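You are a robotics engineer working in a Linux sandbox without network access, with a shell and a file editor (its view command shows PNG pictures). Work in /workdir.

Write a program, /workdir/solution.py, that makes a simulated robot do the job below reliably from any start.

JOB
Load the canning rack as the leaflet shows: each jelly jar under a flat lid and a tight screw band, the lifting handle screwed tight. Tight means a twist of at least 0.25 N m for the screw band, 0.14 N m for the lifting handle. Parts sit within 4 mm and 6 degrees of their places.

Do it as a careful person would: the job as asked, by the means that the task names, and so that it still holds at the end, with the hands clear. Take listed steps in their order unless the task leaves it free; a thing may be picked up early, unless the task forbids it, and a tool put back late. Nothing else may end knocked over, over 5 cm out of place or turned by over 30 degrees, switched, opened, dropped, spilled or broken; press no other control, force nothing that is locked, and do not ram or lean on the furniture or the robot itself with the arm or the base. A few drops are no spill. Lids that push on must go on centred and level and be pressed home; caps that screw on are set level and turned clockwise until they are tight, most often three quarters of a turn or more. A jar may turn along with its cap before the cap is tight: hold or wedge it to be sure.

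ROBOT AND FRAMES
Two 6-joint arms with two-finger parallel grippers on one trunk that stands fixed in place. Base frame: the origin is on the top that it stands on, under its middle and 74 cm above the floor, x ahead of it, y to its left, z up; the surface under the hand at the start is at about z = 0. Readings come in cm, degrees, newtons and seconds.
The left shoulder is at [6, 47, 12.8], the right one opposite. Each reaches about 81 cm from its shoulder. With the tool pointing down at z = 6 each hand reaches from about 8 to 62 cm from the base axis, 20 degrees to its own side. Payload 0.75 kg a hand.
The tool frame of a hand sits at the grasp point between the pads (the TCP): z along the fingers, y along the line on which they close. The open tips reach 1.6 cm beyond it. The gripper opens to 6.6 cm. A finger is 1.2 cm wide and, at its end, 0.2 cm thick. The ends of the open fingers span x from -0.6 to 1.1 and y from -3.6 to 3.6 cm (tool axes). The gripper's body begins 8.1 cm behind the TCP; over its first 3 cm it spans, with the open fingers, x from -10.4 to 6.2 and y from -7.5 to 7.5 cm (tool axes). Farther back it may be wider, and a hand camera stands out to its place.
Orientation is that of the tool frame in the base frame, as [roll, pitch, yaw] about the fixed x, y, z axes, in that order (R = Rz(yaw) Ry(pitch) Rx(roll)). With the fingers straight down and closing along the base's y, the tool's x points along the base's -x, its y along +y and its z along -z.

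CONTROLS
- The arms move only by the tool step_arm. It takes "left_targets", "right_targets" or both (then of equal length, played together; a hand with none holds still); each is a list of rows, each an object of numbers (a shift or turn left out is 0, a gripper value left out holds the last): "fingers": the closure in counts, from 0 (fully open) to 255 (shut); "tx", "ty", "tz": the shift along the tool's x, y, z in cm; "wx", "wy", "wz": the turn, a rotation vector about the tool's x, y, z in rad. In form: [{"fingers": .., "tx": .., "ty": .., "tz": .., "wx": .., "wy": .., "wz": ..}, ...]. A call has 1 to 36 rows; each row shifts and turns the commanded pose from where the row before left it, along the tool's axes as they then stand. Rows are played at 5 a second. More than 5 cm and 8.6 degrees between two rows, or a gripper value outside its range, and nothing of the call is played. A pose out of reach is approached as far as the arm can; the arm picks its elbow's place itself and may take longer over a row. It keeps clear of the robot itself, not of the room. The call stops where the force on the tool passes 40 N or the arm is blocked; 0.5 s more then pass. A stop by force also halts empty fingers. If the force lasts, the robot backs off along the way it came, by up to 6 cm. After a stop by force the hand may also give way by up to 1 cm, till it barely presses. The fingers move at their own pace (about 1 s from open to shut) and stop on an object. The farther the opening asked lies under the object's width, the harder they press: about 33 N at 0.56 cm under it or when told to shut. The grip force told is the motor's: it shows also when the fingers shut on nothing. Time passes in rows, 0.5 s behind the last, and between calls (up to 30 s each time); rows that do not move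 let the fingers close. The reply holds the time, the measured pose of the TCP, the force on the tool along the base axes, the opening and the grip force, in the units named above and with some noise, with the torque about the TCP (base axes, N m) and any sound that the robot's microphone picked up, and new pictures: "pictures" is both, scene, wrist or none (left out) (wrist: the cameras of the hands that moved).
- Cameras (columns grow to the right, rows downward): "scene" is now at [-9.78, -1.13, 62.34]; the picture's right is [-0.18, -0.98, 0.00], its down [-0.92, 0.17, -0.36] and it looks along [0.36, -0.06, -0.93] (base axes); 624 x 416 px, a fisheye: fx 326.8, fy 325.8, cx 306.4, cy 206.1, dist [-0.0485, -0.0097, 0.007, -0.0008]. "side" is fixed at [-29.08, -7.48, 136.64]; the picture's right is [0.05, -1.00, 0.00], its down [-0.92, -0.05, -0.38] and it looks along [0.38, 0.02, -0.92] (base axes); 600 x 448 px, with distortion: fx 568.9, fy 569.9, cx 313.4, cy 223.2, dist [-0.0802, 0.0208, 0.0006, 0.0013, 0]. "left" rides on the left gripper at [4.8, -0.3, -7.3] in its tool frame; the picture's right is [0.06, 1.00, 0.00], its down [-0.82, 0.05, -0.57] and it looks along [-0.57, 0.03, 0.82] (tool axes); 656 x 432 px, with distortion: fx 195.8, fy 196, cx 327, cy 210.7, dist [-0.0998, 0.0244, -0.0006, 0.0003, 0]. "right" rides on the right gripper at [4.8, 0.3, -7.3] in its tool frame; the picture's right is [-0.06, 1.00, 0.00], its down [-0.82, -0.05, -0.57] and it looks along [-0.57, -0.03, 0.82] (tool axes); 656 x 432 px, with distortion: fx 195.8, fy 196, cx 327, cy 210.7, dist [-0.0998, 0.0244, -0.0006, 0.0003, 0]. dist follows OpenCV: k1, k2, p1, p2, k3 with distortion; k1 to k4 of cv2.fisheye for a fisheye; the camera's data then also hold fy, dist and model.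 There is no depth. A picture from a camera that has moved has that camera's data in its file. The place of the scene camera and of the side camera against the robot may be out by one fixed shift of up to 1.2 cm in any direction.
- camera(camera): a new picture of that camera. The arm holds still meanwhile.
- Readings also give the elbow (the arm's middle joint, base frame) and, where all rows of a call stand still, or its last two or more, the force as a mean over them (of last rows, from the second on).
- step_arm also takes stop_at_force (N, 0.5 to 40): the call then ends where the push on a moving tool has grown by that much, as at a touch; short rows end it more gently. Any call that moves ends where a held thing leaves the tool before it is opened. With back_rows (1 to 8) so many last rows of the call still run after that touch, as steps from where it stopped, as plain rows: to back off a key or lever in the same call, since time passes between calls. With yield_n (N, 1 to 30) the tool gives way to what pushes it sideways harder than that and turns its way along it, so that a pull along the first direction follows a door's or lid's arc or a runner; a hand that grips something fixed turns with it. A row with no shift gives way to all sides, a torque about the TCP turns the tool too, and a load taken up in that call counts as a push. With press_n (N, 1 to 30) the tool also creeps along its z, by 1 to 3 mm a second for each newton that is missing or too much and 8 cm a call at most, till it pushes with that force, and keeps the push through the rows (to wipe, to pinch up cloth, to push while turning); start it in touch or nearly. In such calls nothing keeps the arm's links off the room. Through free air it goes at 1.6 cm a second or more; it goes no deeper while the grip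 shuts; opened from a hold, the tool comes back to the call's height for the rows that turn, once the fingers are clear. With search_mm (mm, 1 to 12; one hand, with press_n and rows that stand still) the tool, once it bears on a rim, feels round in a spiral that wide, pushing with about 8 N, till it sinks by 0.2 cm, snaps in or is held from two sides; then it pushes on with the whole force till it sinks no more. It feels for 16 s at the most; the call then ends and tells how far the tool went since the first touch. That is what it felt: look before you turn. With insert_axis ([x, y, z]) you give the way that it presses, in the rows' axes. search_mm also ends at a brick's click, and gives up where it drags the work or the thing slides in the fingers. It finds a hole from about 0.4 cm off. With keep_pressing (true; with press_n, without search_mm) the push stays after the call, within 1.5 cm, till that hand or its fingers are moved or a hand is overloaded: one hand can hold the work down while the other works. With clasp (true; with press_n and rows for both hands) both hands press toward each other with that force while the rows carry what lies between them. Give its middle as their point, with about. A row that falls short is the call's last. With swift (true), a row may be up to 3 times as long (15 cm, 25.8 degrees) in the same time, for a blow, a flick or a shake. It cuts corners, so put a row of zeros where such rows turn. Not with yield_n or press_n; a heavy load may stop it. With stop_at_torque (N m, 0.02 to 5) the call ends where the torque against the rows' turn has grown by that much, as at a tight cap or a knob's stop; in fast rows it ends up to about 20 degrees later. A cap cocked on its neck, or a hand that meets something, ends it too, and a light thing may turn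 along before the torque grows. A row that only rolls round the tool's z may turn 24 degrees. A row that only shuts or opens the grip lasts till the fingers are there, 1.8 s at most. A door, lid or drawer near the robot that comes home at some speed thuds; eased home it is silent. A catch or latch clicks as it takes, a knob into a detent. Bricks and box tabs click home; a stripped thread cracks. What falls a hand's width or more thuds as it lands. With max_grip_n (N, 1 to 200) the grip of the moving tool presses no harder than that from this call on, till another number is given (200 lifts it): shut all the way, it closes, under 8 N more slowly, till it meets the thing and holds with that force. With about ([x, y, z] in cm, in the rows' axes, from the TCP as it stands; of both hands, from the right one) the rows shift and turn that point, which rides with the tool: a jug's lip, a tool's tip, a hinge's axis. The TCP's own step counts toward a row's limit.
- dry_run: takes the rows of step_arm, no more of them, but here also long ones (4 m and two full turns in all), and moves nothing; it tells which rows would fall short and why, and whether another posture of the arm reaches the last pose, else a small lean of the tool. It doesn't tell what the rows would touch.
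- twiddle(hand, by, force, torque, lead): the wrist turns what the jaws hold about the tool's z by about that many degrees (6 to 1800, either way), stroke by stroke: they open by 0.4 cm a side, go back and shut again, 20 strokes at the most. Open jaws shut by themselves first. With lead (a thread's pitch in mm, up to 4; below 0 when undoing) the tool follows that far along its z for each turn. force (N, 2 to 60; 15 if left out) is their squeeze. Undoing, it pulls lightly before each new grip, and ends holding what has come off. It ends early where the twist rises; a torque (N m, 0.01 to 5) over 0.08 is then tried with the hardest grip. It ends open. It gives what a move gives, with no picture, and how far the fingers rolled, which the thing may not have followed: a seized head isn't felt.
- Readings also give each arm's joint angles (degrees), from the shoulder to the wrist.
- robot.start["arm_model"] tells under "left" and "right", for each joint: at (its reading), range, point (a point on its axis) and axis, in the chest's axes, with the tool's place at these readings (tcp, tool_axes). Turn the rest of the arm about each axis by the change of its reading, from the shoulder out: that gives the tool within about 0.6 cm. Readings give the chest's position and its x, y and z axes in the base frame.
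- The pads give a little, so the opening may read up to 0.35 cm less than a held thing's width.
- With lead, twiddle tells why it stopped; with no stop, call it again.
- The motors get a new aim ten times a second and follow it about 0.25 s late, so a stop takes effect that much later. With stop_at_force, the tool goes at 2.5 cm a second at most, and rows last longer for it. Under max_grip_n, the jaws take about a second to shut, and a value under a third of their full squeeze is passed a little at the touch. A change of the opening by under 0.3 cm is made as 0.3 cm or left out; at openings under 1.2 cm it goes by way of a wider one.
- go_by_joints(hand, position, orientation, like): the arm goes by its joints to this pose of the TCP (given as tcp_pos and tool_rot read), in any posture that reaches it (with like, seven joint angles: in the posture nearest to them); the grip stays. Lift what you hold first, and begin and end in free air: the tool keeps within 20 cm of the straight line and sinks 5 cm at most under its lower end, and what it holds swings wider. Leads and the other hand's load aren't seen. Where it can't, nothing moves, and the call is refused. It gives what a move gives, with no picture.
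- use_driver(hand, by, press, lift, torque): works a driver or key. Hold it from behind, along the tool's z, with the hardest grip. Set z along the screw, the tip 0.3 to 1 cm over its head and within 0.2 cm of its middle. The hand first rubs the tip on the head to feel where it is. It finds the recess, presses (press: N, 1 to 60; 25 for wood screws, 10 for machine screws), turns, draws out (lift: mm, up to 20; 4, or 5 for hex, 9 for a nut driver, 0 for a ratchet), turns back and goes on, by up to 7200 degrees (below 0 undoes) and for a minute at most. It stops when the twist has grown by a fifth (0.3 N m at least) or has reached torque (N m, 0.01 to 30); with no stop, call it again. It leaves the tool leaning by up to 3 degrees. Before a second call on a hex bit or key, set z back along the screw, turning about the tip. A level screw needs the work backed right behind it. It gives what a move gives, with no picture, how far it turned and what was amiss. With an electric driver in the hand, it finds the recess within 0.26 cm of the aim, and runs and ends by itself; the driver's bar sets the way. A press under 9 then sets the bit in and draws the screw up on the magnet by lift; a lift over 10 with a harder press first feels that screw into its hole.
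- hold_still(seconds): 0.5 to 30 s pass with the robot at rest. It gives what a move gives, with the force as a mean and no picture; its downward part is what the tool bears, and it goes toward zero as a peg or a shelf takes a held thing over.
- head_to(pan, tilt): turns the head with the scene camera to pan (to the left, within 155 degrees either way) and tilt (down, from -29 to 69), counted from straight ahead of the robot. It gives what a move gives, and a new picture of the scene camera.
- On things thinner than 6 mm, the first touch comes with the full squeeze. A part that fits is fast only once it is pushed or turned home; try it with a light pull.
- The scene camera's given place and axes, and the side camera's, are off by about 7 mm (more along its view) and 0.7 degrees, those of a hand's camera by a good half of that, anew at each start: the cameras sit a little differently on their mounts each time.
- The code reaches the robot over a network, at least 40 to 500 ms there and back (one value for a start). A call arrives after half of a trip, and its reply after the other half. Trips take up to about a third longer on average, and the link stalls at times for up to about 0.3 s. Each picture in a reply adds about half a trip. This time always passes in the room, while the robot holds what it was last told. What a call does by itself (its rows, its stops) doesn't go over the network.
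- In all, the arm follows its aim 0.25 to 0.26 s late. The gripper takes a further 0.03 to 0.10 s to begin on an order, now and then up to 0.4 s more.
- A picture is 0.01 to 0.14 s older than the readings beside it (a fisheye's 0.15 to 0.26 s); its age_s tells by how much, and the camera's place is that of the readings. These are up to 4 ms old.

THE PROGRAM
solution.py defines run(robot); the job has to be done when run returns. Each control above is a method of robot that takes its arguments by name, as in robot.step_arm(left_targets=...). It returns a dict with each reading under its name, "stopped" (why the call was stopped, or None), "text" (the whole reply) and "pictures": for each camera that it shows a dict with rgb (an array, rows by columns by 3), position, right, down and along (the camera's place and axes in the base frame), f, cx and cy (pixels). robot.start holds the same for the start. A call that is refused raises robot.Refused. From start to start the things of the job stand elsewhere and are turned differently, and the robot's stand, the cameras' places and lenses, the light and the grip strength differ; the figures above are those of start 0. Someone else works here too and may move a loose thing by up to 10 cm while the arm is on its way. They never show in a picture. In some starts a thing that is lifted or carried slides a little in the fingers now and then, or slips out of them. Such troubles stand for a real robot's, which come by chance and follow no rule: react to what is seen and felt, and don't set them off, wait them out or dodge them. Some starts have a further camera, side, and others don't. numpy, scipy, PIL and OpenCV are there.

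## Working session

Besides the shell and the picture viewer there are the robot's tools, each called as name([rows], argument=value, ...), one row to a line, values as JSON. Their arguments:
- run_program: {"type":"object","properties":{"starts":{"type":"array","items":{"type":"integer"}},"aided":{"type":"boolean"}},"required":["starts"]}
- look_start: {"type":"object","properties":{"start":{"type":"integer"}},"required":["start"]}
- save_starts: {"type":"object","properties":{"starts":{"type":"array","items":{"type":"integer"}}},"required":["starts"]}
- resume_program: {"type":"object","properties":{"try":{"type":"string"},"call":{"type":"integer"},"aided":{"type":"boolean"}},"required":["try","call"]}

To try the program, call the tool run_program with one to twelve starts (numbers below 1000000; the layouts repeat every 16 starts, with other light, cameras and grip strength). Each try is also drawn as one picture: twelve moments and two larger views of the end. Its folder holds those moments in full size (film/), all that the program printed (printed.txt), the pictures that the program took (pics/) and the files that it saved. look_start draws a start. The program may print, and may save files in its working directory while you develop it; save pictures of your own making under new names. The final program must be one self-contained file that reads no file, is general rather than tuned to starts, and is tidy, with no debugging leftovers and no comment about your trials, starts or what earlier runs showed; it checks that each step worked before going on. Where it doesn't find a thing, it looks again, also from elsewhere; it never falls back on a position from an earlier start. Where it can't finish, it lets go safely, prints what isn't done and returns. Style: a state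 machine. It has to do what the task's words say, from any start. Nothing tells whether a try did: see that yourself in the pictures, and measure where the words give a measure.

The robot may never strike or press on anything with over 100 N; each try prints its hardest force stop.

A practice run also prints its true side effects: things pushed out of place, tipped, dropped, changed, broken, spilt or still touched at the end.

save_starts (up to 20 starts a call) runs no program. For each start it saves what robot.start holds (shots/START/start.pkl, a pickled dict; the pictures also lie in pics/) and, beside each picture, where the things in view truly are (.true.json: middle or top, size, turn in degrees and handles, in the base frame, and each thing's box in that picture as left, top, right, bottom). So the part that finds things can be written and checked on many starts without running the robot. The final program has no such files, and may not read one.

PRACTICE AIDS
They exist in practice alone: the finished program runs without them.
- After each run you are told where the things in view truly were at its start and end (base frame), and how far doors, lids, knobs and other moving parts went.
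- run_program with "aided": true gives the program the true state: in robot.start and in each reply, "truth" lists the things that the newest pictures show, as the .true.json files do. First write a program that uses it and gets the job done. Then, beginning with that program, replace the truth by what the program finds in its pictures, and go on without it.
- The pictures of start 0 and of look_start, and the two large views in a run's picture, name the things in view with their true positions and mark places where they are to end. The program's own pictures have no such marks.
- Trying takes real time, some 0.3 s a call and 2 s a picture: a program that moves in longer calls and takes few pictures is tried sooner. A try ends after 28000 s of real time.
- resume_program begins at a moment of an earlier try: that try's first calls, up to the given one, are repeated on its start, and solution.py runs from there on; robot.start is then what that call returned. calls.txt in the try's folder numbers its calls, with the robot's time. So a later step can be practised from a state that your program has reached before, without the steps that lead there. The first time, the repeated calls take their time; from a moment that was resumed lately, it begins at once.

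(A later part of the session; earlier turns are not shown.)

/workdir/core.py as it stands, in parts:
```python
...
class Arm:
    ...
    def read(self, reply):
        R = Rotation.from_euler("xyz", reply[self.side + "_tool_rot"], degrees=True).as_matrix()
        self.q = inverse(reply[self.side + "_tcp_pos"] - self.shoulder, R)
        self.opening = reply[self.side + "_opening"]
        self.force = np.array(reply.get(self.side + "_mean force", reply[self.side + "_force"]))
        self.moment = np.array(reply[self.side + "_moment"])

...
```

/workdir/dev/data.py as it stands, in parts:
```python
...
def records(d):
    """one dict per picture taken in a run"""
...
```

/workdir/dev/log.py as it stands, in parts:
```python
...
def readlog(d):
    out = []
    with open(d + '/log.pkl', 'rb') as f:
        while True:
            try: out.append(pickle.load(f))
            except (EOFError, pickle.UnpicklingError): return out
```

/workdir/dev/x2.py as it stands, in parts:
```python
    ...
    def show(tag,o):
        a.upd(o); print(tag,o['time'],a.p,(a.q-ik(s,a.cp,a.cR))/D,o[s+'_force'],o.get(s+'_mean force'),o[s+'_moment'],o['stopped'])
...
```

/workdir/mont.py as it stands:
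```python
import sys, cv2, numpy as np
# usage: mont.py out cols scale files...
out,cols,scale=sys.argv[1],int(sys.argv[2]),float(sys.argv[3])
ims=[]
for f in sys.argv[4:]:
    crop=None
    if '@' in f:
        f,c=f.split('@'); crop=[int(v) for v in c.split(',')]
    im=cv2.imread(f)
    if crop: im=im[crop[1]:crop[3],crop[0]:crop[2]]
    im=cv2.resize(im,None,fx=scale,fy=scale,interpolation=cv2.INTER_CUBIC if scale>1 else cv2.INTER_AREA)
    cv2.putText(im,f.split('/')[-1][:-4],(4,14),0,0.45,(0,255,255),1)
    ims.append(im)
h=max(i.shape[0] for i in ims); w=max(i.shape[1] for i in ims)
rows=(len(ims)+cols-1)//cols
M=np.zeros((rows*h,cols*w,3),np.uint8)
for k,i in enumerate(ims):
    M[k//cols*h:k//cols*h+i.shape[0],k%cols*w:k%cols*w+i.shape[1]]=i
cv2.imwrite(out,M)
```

```bash
cd /workdir; for s in 100 104 105 106; do echo == $s; awk '/screw_handle/{f=1} f' runs/018_start$s/printed.txt | grep -E "roll q6" | sed -E 's/.*M \[ *[-0-9.]+ +[-0-9.]+ +([-0-9.]+) *\].*/\1/' | tr '\n' ' '; echo; done; python3 - <<'EOF'
exec(open('dev/show.py').read())
for s in (100,104,105,106):
    rs=records('runs/018_start%d'%s); L=readlog('runs/018_start%d'%s)
    print([(t['centre'],t['yaw']) for r in (rs[0],rs[-1]) for t in r['truth'] if t['name']=='canning rack'])
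EOF
```

```text
== 100
-0.01 0. 0.02 0.03 0.07 -0.01 0. -0.01 0.04 0.07 0.06 0.02 0.11 0. 0.1 0.07 0.06 0.09 0.04 -0.05 -0.01 0.1 0.04 0.06 0.01 0.04 0.08 0.04 0.06 0.08 0.04 0.06 0.02 0.06 0. -0.05 0.05 0.05 0.04 -0.01 0.04 0.04 -0.05 0. 0.04 -0.01 -0.01 0. 0.07 0.07 -0.01 -0.02 0.06 0.04 0.05 0.11 0.07 0.06 0.07 0. 0.08 0.07 -0.03 0.03 0.01 0.06 0.03 0. 0.05 0.01 0.02 0.01 0.09 0.01 0.01 0.11 0.04 0.06 0.04 0.07 0. 0.05 0.03 0. 0.27 0.28 
== 104
0.09 0.07 0.06 0.06 0.04 0.06 0.05 0.05 0.05 0.05 0.07 0.07 0.04 0.08 0.07 0.09 0.08 0.04 0.02 -0.03 0.08 0.02 0.02 0.07 0.06 0.08 0.03 0.07 0.06 0.06 0.07 0.06 0.09 0.03 0.07 -0.06 0.03 0.04 0.07 0.09 0.02 0.06 0.02 0.09 0.04 0.08 0.07 0.05 0.05 0.07 0.03 0.01 0.07 0.05 0.08 0.01 0.03 0.08 0.01 0.05 0.05 0.02 0.1 0.06 0.05 0.04 0.06 -0.02 0.02 0.09 0.06 0.07 0.07 0.08 0.02 0.04 0.02 0.04 0.04 0.04 0. -0.01 0.13 -0.04 0.28 
== 105
0.06 0. 0.01 0.02 0. 0.02 0.03 0.04 0.03 0.03 0.04 0.06 0.09 0.06 0.08 0.07 0.07 0.02 0.06 -0.01 0.06 0.07 0.09 0.06 0.01 0.02 -0.03 0.05 0.04 0.04 0.03 0.02 0.06 0.07 0.06 0. 0.05 0.05 0.03 0.02 0. -0.01 0.04 0.01 0.01 -0.02 0.02 0.06 0.02 0.04 0.04 -0.02 -0.01 0.05 0.02 0.02 0.06 0.05 -0.02 0.02 -0.01 -0.03 0.05 0.02 0.01 0.06 0.05 -0.05 0.06 0.05 0.06 0.01 0.06 -0.05 0.06 0.05 0.02 0. 0.01 0.03 0.02 0.02 0.06 -0.04 0.18 0.27 0.49 
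== 106
0.02 0.03 0.04 0.03 0.02 0.02 0.02 0.05 0.04 0.04 -0.01 0.02 0.07 0.05 0.02 0.02 0.03 0.05 0.06 -0.03 0.08 0.06 0.03 0.07 0.08 0.06 0.02 0.06 0.05 0.04 0.07 0.03 0.05 0.09 0. -0.07 0.09 0.07 0.03 0.06 0.07 0.04 0.09 0.02 0.09 0.02 0.06 0.05 0.07 0.05 0.01 -0.02 0.06 -0.01 0.04 0. 0.01 0.02 0.05 0.07 0.02 0.01 0.05 0.05 0.03 0.07 0.04 -0.06 0.01 0.01 0.02 0.1 0.04 0. 0.04 0.05 0.04 0.05 0.07 0.04 0.07 0.05 0.05 -0.03 0.18 0.27 0.3 
[([34.2, -10.3, 1.7], 90.0), ([34.2, -10.3, 1.7], 90.0)]
[([28.8, 10.0, 1.7], -90.0), ([29.0, 10.2, 1.7], -90.0)]
[([27.4, 10.6, 1.7], -87.0), ([27.5, 10.8, 1.7], -87.0)]
[([31.9, 11.1, 1.7], -91.0), ([31.9, 11.4, 1.7], -92.0)]
```

```bash
cd /workdir; ls; ls src dev; wc -l src/* dev/*
```

```text
__pycache__
build.sh
core.py
dev
mont.py
old
pics
runs
shots
solution.py
src
start0
tools_overview.py
dev:
an1.py
an2.py
an3.py
an4.py
an5.py
an6.py
an7.py
an8.py
an9.py
armx.py
cal1.pkl
cal2.pkl
carve.py
cfg.py
cheat.py
common.py
data.py
evalf.py
evalm.py
harness.py
kin.py
layouts.py
load.py
log.py
plantest.py
plantest2.py
show.py
stiff.py
t.py
twohand.py
views.py
vis0.py
x0.py
x1.py
x2.py
x3.py
x4.py

src:
a_geometry.py
b_calib.py
c_vision.py
d_arm.py
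e_room.py
f_job.py
      251 src/a_geometry.py
      256 src/b_calib.py
      245 src/c_vision.py
      209 src/d_arm.py
      210 src/e_room.py
      483 src/f_job.py
       12 dev/an1.py
       20 dev/an2.py
       18 dev/an3.py
       17 dev/an4.py
       48 dev/an5.py
       21 dev/an6.py
       52 dev/an7.py
       43 dev/an8.py
       26 dev/an9.py
       26 dev/armx.py
  1954663 dev/cal1.pkl
      125 dev/cal2.pkl
       19 dev/carve.py
       16 dev/cfg.py
       34 dev/cheat.py
       42 dev/common.py
       35 dev/data.py
       42 dev/evalf.py
       44 dev/evalm.py
       83 dev/harness.py
       32 dev/kin.py
       26 dev/layouts.py
       11 dev/load.py
       29 dev/log.py
       38 dev/plantest.py
       14 dev/plantest2.py
       23 dev/show.py
       14 dev/stiff.py
       25 dev/t.py
       57 dev/twohand.py
       25 dev/views.py
       79 dev/vis0.py
       58 dev/x0.py
       53 dev/x1.py
       35 dev/x2.py
       44 dev/x3.py
       16 dev/x4.py
  1957619 total
```

```bash
cd /workdir; cat src/a_geometry.py src/b_calib.py
```

```text
"""Loads a canning rack: four jars, four flat lids, four screw bands, then the lifting handle.

Lengths are in cm, angles in radians unless marked with DEG. The holes of the rack serve as a
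calibration target, so that each arm learns where its hand truly is; every grasp and every
placement is then aimed with the hand camera.
"""
from collections import namedtuple
from functools import cached_property
from itertools import islice

import cv2
import numpy as np
from scipy import ndimage
from scipy.optimize import least_squares, linear_sum_assignment
from scipy.spatial import cKDTree
from scipy.spatial.transform import Rotation

DEG = np.pi / 180
UP = np.array([0.0, 0.0, 1.0])
CIRCLE = np.array([[np.cos(a), np.sin(a), 0.0] for a in np.arange(12) * np.pi / 6])

# The arms
UPPER_ARM, UPPER_BEND, FOREARM, HAND = np.hypot(30, 6), np.arctan2(6, 30), 30.0, 19.98
JOINT_LOW = np.array([-165, -95, 41, -160, 15, -170]) * DEG
JOINT_HIGH = np.array([165, 66, 172, 160, 121, 170]) * DEG
JOINT_PLAY = np.array([0.14, 0.90, 0.50, 0.18, 0.32, 0.10]) * DEG
FULL_OPENING, TIP, PAD_X = 6.6, 1.6, 0.27
SHOULDER_SPRING = 260 / DEG  # N cm for each radian

# The rack
HOLE_PITCH, PLATE_R, PLATE_Z = 1.2, 10.1, 0.7
CUP_OFFSET, CUP_R, CUP_Z = 4.6, 3.24, 2.85
STUD_Z = 3.4

# The parts: their size, where the TCP stands over their underside and off their axis, and the grip
Kind = namedtuple("Kind", "name radius height grip offset width squeeze")
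JAR = Kind("jar", 2.8, 6.6, 5.3, PAD_X, 5.5, 200)
LID = Kind("lid", 2.5, 0.45, 1.65, PAD_X, 4.85, 12)
BAND = Kind("band", 2.85, 1.5, 2.0, 0.1, 5.55, 200)
HANDLE = Kind("handle", 1.5, 11.3, 10.6, 0.1, 2.85, 200)
ROD_GRIP, ROD_WIDTH, KNOB_Z, JELLY_Z = 6.8, 0.9, 10.15, 6.3

LID_RESTS = (0.0, 1.5)

# The edges that the parts show: of cylinders (radius, from, to), and arcs (radius, height, near side 1 or far side -1)
PROFILES = {JAR: ([], [(2.1, 6.6, 1), (2.17, 6.0, -1)]),
            LID: ([], [(2.5, 0.3, 0)]),
            BAND: ([(2.79, 0.0, 1.45)], [(2.0, 1.5, 0)]),
            HANDLE: ([(1.48, 0.2, 0.7), (0.5, 0.7, 9.1), (1.43, 9.15, 10.98)], [])}

# The part of the table that is searched, and how the leaflet leans: how far behind its foot, how high
TABLE_LOW, TABLE_HIGH = (-9, -68), (66, 68)
LEAFLET_SLOPE = ((1.5, 6), (3.5, 12), (5.5, 18), (7.5, 27))

# Heights of the parts' undersides in the rack: where they first touch, and where they end
TOUCH_Z = {JAR: PLATE_Z, LID: 7.1, BAND: 6.85, HANDLE: 2.5}
SEAT_Z = {JAR: PLATE_Z, LID: 7.1, BAND: 6.25, HANDLE: 2.0}

# Tightening a band: heights of the two grips, half the turning hand's sweep, and the twists to reach (N m)
HOLD_Z, TURN_Z, SWEEP = 4.2, 7.3, 8 * DEG
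HOLDER_TWIST, TURNER_TWIST, HANDLE_TWIST = 0.33, 0.5, 0.27
BAND_PRESS, HANDLE_PRESS = 11.0, 9.0
MAX_STROKES, MAX_HANDLE_STEPS, MAX_TROUBLES = 25, 160, 6

# Looks at the rack for calibration: how far short of it and aside, how high, turn and pitch in degrees
CALIBRATION_POSES = ((5, 0, 16, 0, 15), (2, -3, 13, 50, 15), (2, 3, 13, -50, 15), (12, 0, 12, 0, -15),
                     (0, 0, 17, 150, 0), (0, 0, 17, -150, 0), (8, 0, 20, 0, 20))


def rot_y(a):
    c, s = np.cos(a), np.sin(a)
    return np.array([[c, 0, s], [0, 1, 0], [-s, 0, c]])


def rot_z(a):
    c, s = np.cos(a), np.sin(a)
    return np.array([[c, -s, 0], [s, c, 0], [0, 0, 1]])


def from_vector(v):
    return cv2.Rodrigues(np.asarray(v, float))[0]


def to_vector(R):
    return Rotation.from_matrix(R).as_rotvec()


def unit(v):
    return v / np.linalg.norm(v, axis=-1, keepdims=True)


def wrap(a, period=2 * np.pi):
    return (a + period / 2) % period - period / 2


def at_height(p, z):
    return np.array([p[0], p[1], z], float)


def towards(heading):
    return np.array([np.cos(heading), np.sin(heading), 0.0])


def heading_of(direction):
    return float(np.arctan2(direction[1], direction[0]))


def gap(a, b):
    """Distance between two points as seen from above."""
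    return float(np.hypot(a[0] - b[0], a[1] - b[1]))


def lean(axis):
    """Angle between a direction and the vertical."""
    return float(np.arccos(np.clip(axis[2], -1, 1)))


def angle_between(R0, R1):
    return float(np.linalg.norm(to_vector(R0.T @ R1)))


def turn_onto(a, b):
    """The smallest rotation that takes direction a to direction b."""
    normal = np.cross(a, b)
    return from_vector(normal / (np.linalg.norm(normal) + 1e-12) * np.arctan2(np.linalg.norm(normal), a @ b))


def facing(heading, pitch=0.0):
    """Fingers down, the hand camera looking towards heading; a pitch below 0 points them ahead."""
    return rot_z(heading) @ rot_y(pitch) @ np.diag([-1.0, 1.0, -1.0])


def forward(q, longer=(0.0, 0.0)):
    """Tool pose for joint angles q, measured from the shoulder."""
    waist = rot_z(q[0])
    forearm = waist @ rot_y(q[1] + q[2])
    R = forearm @ rot_z(q[3]) @ rot_y(q[4]) @ rot_z(q[5])
    elbow = (waist @ rot_y(q[1] + UPPER_BEND))[:, 2] * (UPPER_ARM + longer[0])
    return elbow + forearm[:, 2] * (FOREARM + longer[1]) + R[:, 2] * HAND, R


def inverse(p, R, longer=(0.0, 0.0)):
    """Joint angles for a tool pose measured from the shoulder; beyond reach the arm is stretched."""
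    upper, fore = UPPER_ARM + longer[0], FOREARM + longer[1]
    wrist = p - R[:, 2] * HAND
    bend = np.arccos(np.clip((wrist @ wrist - upper ** 2 - fore ** 2) / (2 * upper * fore), -1, 1))
    rise = np.arctan2(np.hypot(*wrist[:2]), wrist[2]) - np.arctan2(fore * np.sin(bend), upper + fore * np.cos(bend))
    waist = np.arctan2(wrist[1], wrist[0])
    M = (rot_z(waist) @ rot_y(rise + bend)).T @ R
    return np.array([waist, rise - UPPER_BEND, bend + UPPER_BEND, np.arctan2(M[1, 2], M[0, 2]),
                     np.arccos(np.clip(M[2, 2], -1, 1)), np.arctan2(M[2, 1], -M[2, 0])])


class Thing:
    """A part: the middle of its underside, and its axis."""

    def __init__(self, kind, p, axis=UP):
        self.kind, self.p, self.axis = kind, np.array(p, float), np.array(axis, float)

    @property
    def middle(self):
        return self.p + self.axis * self.kind.height / 2

    @property
    def upright(self):
        return lean(self.axis) < 25 * DEG

    def carried(self, p, R):
        """A thing given in the frame (p, R), as seen from outside."""
        return Thing(self.kind, p + R @ self.p, R @ self.axis)

    def relative(self, p, R):
        return Thing(self.kind, R.T @ (self.p - p), R.T @ self.axis)


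class View:
    """A picture with its lens and the pose of its camera."""

    def __init__(self, picture):
        self.rgb = picture["rgb"].astype(np.float32)
        self.K = np.array([[picture["f"], 0, picture["cx"]],
                           [0, picture.get("fy", picture["f"]), picture["cy"]], [0, 0, 1.0]])
        self.fisheye = picture.get("model") == "fisheye"
        self.dist = np.array(picture.get("dist", np.zeros(5)), float)
        self.p = np.array(picture["position"], float)
        u, _, vt = np.linalg.svd(np.array([picture["right"], picture["down"], picture["along"]], float).T)
        self.R = u @ vt
        self.blind = np.zeros(self.rgb.shape[:2], np.float32)

    @cached_property
    def colours(self):
        return Colours(self.rgb)

    def pixels(self, local):
        z = np.maximum(local[..., 2], 1e-2)
        x, y, k = local[..., 0] / z, local[..., 1] / z, self.dist
        r2 = x * x + y * y
        if self.fisheye:
            r = np.sqrt(r2) + 1e-12
            t = np.arctan(r)
            scale = t * (1 + t ** 2 * (k[0] + t ** 2 * (k[1] + t ** 2 * (k[2] + t ** 2 * k[3])))) / r
            u, v = x * scale, y * scale
        else:
            r2 = np.minimum(r2, 9.0)
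            scale = 1 + r2 * (k[0] + r2 * (k[1] + r2 * k[4]))
            u = x * scale + 2 * k[2] * x * y + k[3] * (r2 + 2 * x * x)
            v = y * scale + k[2] * (r2 + 2 * y * y) + 2 * k[3] * x * y
        return np.stack([self.K[0, 0] * u + self.K[0, 2], self.K[1, 1] * v + self.K[1, 2]], -1)

    def project(self, points):
        return self.pixels((np.asarray(points, float) - self.p) @ self.R)

    @staticmethod
    def sample(image, uv, outside=0):
        uv = np.clip(uv, -1e4, 1e4).astype(np.float32)
        grid = uv if uv.ndim == 3 else uv[None]
        values = cv2.remap(image, grid[..., 0], grid[..., 1], cv2.INTER_LINEAR,
                           borderMode=cv2.BORDER_CONSTANT, borderValue=outside)
        return values if uv.ndim == 3 else values[0]

    def sees(self, uv):
        return self.sample(self.blind, uv, outside=1) < 0.05

    def hide(self, points):
        """Marks what a convex body with these corners covers as blind."""
        points = points[unit(points - self.p) @ self.R[:, 2] > 0.15]
        if len(points) > 2:
            cv2.fillConvexPoly(self.blind, cv2.convexHull(np.clip(self.project(points), -3000, 3000).astype(np.int32)), 1.0)

    def shows(self, thing):
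        around = thing.middle + thing.kind.radius * np.array([[1, 0, 0], [-1, 0, 0], [0, 1, 0], [0, -1, 0]])
        return bool(np.all(self.sees(self.project(around))))


class Plan:
    """A view redrawn from above on the level plane through centre."""

    def __init__(self, view, centre, half, step):
        half = np.broadcast_to(half, 2)
        self.view, self.step, self.z = view, step, centre[2]
        self.origin = np.array(centre[:2]) - half
        x, y = np.meshgrid(*(self.origin[k] + np.arange(0, 2 * half[k], step) for k in (0, 1)), indexing="ij")
        self.xy = np.stack([x, y], -1)
        self.uv = view.project(np.dstack([x, y, np.full_like(x, self.z)]))
        self.seen = view.sees(self.uv)

    def draw(self, image):
        return self.view.sample(image, self.uv)

    def point(self, index):
        return at_height(self.origin + np.asarray(index) * self.step, self.z)


# ---------------------------------------------------------------- calibration

def strongest_edges(view, image, uv, normals, reach, signed=True):
    """Offsets along the normals, and strengths, of the steepest rise of image near each pixel."""
    steps = np.arange(-reach - 1, reach + 1.01, 0.5)
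    lines = uv[:, None] + normals[:, None] * steps[:, None]
    beside = 1.3 * normals[:, None, ::-1] * [1, -1]
    profile = sum(view.sample(image, lines + side * beside) for side in (-1, 0, 1)) / 3
    slope = ndimage.gaussian_filter1d(profile, 1.4, axis=1, order=1, mode="nearest") * 2
    if not signed:
        slope = np.linalg.norm(slope.reshape(len(uv), len(steps), -1), axis=2)
    rows = np.arange(len(uv))
    k = np.argmax(slope[:, 2:-2], axis=1) + 2
    before, peak, after = slope[rows, k - 1], slope[rows, k], slope[rows, k + 1]
    offset = steps[k] + 0.25 * (before - after) / np.minimum(before - 2 * peak + after, -1e-6)
    clear = view.sees(lines)
    valid = (peak >= before) & (peak >= after) & clear[rows, k - 2] & clear[rows, k + 2]
    return np.where(valid, offset, 0.0), np.where(valid, peak, 0.0)


def finger_edges(opening):
    """Points on the outline of the finger tips in the tool frame, and their directions."""
    points, directions = [], []
    for sign in (-1, 1):
        y = sign * (opening / 2 + 0.09)
        near, far = np.array([0.8, y, TIP]), np.array([-0.27, y, TIP + 0.02])
        outer, inner = np.array([0.2, 0.43 * sign, -1]), np.array([-0.31, 0.075 * sign, -1])
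        for start, way, span, order in ((near, outer, (0.5, 2.2), -1), (near, far - near, (0.25, 0.75), 1),
                                        (far, inner, (0.5, 2.4), 1)):
            for t in np.linspace(*span, 10):
                points.append(start + way * t)
                directions.append(way * order * sign)
    return np.array(points), np.array(directions)


def finger_solids(opening):
    """Corners of two convex pieces per finger that enclose it, in the tool frame."""
    pieces = (((-0.4, 0.95, 0.0, 0.3, 1.65), (-1.5, 1.7, 0.2, 2.2, -2.5), (-2.2, 1.0, 0.4, 2.5, -5.5)),
              ((-1.5, 1.8, 1.2, 4.5, -2.0), (-2.4, 1.9, 0.4, 5.5, -6.0)))
    return [np.array([[x, sign * (opening / 2 + y), z] for x0, x1, y0, y1, z in piece
                      for x in (x0, x1) for y in (y0, y1)]) for sign in (-1, 1) for piece in pieces]


def dark_spots(view, centre):
    """Places of the small dark spots on the plane of the rack's plate."""
    step = 0.06
    plan = Plan(view, at_height(centre, PLATE_Z), PLATE_R + 3, step)
    grey = plan.draw(view.rgb.mean(axis=2))
    core = cv2.GaussianBlur(grey, (0, 0), 0.1 / step)
    around = np.array([np.roll(core, np.round(0.45 / step * np.array([np.cos(a), np.sin(a)])).astype(int), (0, 1))
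                       for a in np.arange(12) * np.pi / 6])
    depth = around.mean(axis=0) - core
    response = cv2.GaussianBlur(grey, (0, 0), 0.3 / step) - cv2.GaussianBlur(grey, (0, 0), 0.13 / step)
    peaks = ((response == ndimage.maximum_filter(response, 9)) & (around.min(axis=0) - core > 0.55 * depth)
             & (depth > np.maximum(0.14 * core, 5)) & ndimage.binary_erosion(plan.seen, iterations=4))
    i, j = np.nonzero(peaks)
    shift = [0.5 * (a - b) / np.minimum(a - 2 * response[i, j] + b, -1e-6)
             for a, b in ((response[i - 1, j], response[i + 1, j]), (response[i, j - 1], response[i, j + 1]))]
    return plan.origin + np.c_[i + shift[0], j + shift[1]] * step


def grow_lattice(spots):
    """The spots that form a square lattice, their lattice indices and its turn."""
    tree = cKDTree(spots)
    pairs = tree.query_pairs(HOLE_PITCH * 1.2, output_type="ndarray")
    links = spots[pairs[:, 1]] - spots[pairs[:, 0]]
    links = links[np.linalg.norm(links, axis=1) > HOLE_PITCH * 0.8]
    turn = np.angle(np.exp(4j * np.arctan2(links[:, 1], links[:, 0])).sum()) / 4
    crowd = np.array([len(near) for near in tree.query_ball_point(spots, HOLE_PITCH * 1.7)])
    affine = np.c_[spots, np.ones(len(spots))]
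    best, best_index = np.zeros(len(spots), bool), spots
    for seed in np.argsort(-crowd)[:6]:
        grid = (spots - spots[seed]) @ rot_z(turn)[:2, :2] / HOLE_PITCH
        distance = np.linalg.norm(grid, axis=1)
        for radius in (1.7, 2.5, 3.5, 5, 7, 10, 14, 25, 25):
            index = np.round(grid)
            fits = (distance < radius) & (np.linalg.norm(grid - index, axis=1) < 0.25)
            if fits.sum() < 4:
                break
            H = cv2.findHomography(spots[fits], index[fits])[0] if fits.sum() >= 14 and radius > 3 else None
            if H is not None:
                grid = cv2.perspectiveTransform(spots[None], H)[0]
            else:
                grid = affine @ np.linalg.lstsq(affine[fits], index[fits], rcond=None)[0]
        fits = np.linalg.norm(grid - np.round(grid), axis=1) < 0.12
        if fits.sum() > best.sum():
            best, best_index = fits, np.round(grid)
    return spots[best], best_index[best], turn


def sight_rack(view, centre, turn):
    """Pose of the camera in the rack's frame with its covariance, from the holes; None if unsure."""
    spots = dark_spots(view, centre)
    if len(spots) < 18:
        return None
    spots, index, found = grow_lattice(spots)
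    if len(spots) < 18:
        return None
    quarters = np.round((turn - found) / (np.pi / 2))
    found += quarters * np.pi / 2
    index = np.round(index @ rot_z(quarters * np.pi / 2)[:2, :2])
    expected = np.median(index - (spots - centre[:2]) @ rot_z(found)[:2, :2] / HOLE_PITCH, axis=0)
    choices = []
    for shift in np.ndindex(9, 9):
        middle = np.floor(expected) + np.array(shift) - 3.5
        radius = np.linalg.norm(index - middle, axis=1)
        in_cup_wall = np.abs(np.linalg.norm(np.abs(index - middle) * HOLE_PITCH - CUP_OFFSET, axis=1) - CUP_R) < 0.2
        misfits = np.sum((radius > 7.9) | (radius < 1) | in_cup_wall)
        choices.append((misfits + 0.8 * np.linalg.norm(middle - expected), misfits, tuple(middle)))
    choices.sort()
    if choices[0][1] > 2 or choices[1][0] - choices[0][0] < 0.6:
        return None
    holes = np.c_[(index - choices[0][2]) * HOLE_PITCH, np.full(len(index), PLATE_Z)]
    uv = view.project(np.c_[spots, holes[:, 2]])
    p, R = rot_z(-found) @ (view.p - at_height(centre, 0)), rot_z(-found) @ view.R

    def misses(x):
        return (view.pixels((holes - p - x[:3]) @ from_vector(x[3:]) @ R) - uv).ravel()

    fit = least_squares(misses, np.zeros(6), loss="soft_l1", f_scale=0.3)
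    fit = least_squares(misses, fit.x, loss="cauchy", f_scale=0.15)
    if np.median(np.abs(fit.fun)) > 0.3:
        return None
    return p + fit.x[:3], from_vector(fit.x[3:]) @ R, 0.15 ** 2 * np.linalg.inv(fit.jac.T @ fit.jac + 1e-6 * np.eye(6))


class Calibration:
    """How the two arms, their cameras and the rack truly stand, kept up by one Kalman filter."""

    RACK = np.arange(38, 41)

    def __init__(self):
        self.x = np.zeros(41)
        self.P = np.diag(np.r_[ArmModel.SPREAD, ArmModel.SPREAD, 1.0, 1.0, 1.0] ** 2)

    @property
    def rack(self):
        return at_height(self.x[self.RACK], 0)

    @property
    def rack_turn(self):
        return self.x[self.RACK][2]

    def cup(self, number):
        return self.rack + rot_z(self.rack_turn + number * np.pi / 2) @ [CUP_OFFSET, CUP_OFFSET, PLATE_Z]

    def put_rack(self, centre):
        self.x[self.RACK[:2]] = centre[:2]
        self.P[self.RACK, :] = self.P[:, self.RACK] = 0
        self.loosen_rack(1.5, 30 * DEG)

    def loosen_rack(self, distance, angle):
        self.P[self.RACK, self.RACK] += np.array([distance, distance, angle]) ** 2

    def estimate(self, misses, noise, involved):
        """The state and covariance that explain a measurement, and how surprising it was."""
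        x = self.x
        for _ in range(3):
            r = misses(x)
            H = np.zeros((len(r), len(x)))
            H[:, involved] = np.array([misses(x + step) - r for step in np.eye(len(x))[involved] * 1e-5]).T / 1e-5
            innovation, S = H @ (x - self.x) - r, H @ self.P @ H.T + noise
            gain = np.linalg.solve(S, H @ self.P).T
            x = self.x + gain @ innovation
        P = self.P - gain @ S @ gain.T
        return x, (P + P.T) / 2, innovation @ np.linalg.solve(S, innovation)


class ArmModel:
    """One arm's part of the calibration: from joint readings to the true poses of tool and camera."""

    JOINTS, LONGER, BASE, BASE_TILT = slice(0, 6), slice(6, 8), slice(8, 11), slice(11, 13)
    MOUNT, MOUNT_TURN = slice(13, 16), slice(16, 19)
    SPREAD = np.r_[np.array([1.2, 0.6, 0.6, 2.5, 2.5, 3.5]) * DEG, 0.1, 0.1, 0.4, 0.2, 0.15, 0.2 * DEG, 0.2 * DEG,
                   0.4, 0.4, 0.4, np.full(3, 0.3 * DEG)]

    def __init__(self, calibration, number, shoulder, mount_p, mount_R):
        self.calibration, self.own = calibration, np.arange(19) + 19 * number
        self.shoulder, self.mount_p, self.mount_R = shoulder, mount_p, mount_R

    def state(self, x=None):
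        return (self.calibration.x if x is None else x)[self.own]

    def tool(self, q, x=None):
        own = self.state(x)
        p, R = forward(q + own[self.JOINTS], own[self.LONGER])
        tilt = from_vector(np.r_[own[self.BASE_TILT], 0])
        return self.shoulder + own[self.BASE] + tilt @ p, tilt @ R

    def joints(self, p, R):
        own = self.state()
        tilt = from_vector(np.r_[own[self.BASE_TILT], 0])
        return inverse(tilt.T @ (p - self.shoulder - own[self.BASE]), tilt.T @ R, own[self.LONGER]) - own[self.JOINTS]

    def mount(self, x=None):
        own = self.state(x)
        return self.mount_p + own[self.MOUNT], from_vector(own[self.MOUNT_TURN]) @ self.mount_R

    def camera(self, q, x=None):
        (p, R), (mount_p, mount_R) = self.tool(q, x), self.mount(x)
        return p + R @ mount_p, R @ mount_R

    def add_rack(self, q, sighting):
        """Learns from the camera's pose as seen against the rack; tells whether that made sense."""
        calibration = self.calibration
        seen_p, seen_R, noise = sighting

        def misses(x):
            (p, R), rack = self.camera(q, x), x[calibration.RACK]
            back = rot_z(-rack[2])
            return np.r_[back @ (p - at_height(rack, 0)) - seen_p, to_vector(back @ R @ seen_R.T)]

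        noise = noise + np.diag(np.r_[np.full(3, 0.04), np.full(3, 0.08 * DEG)] ** 2)
        involved = np.r_[self.own, calibration.RACK]
        x, P, surprise = calibration.estimate(misses, noise, involved)
        if surprise > 25:
            calibration.loosen_rack(2.0, 10 * DEG)
            x, P, surprise = calibration.estimate(misses, noise, involved)
        if surprise < 60:
            calibration.x, calibration.P = x, P
        return surprise < 60

    def add_fingers(self, views, opening):
        """Finds the camera's mount from the outline of the open fingers; tells whether it was clear."""
        calibration, view = self.calibration, views[0]
        view.blind[:] = 0
        bright = np.max([v.rgb[..., 1] for v in views], axis=0)
        image = np.minimum(bright, np.percentile(bright, 60))
        points, directions = finger_edges(opening)

        def outline(x, along=0.0):
            p, R = self.mount(x)
            return view.pixels((points + along * directions - p) @ R)

        x = calibration.x.copy()
        normals = unit(outline(x, 0.01) - outline(x)) @ np.array([[0, 1], [-1, 0]])
        smooth = cv2.GaussianBlur(image, (0, 0), 1.5)
        trials = np.stack(np.meshgrid(*[np.arange(-1.2, 1.21, 0.1)] * 3), -1).reshape(-1, 1, 3)
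        p, R = self.mount()
        moved = view.pixels((points - p - trials) @ R)
        contrast = view.sample(smooth, moved + 2 * normals) - view.sample(smooth, moved - 2 * normals)
        x[self.own[self.MOUNT]] += trials[np.argmax(contrast.sum(axis=1)), 0]
        for reach in (3, 2):
            uv = outline(x)
            offset, strength = strongest_edges(view, image, uv, normals, reach)
            good, target = strength > 0.3 * np.median(strength), uv + normals * offset[:, None]
            if good.sum() < 40:
                return False
            x, P, _ = calibration.estimate(lambda x: ((outline(x) - target) * normals).sum(axis=1)[good],
                                           0.4 ** 2 * np.eye(good.sum()), self.own[self.MOUNT.start:])
        if np.median(np.abs(offset[good])) > 0.5:
            return False
        calibration.x, calibration.P = x, P
        return True
```

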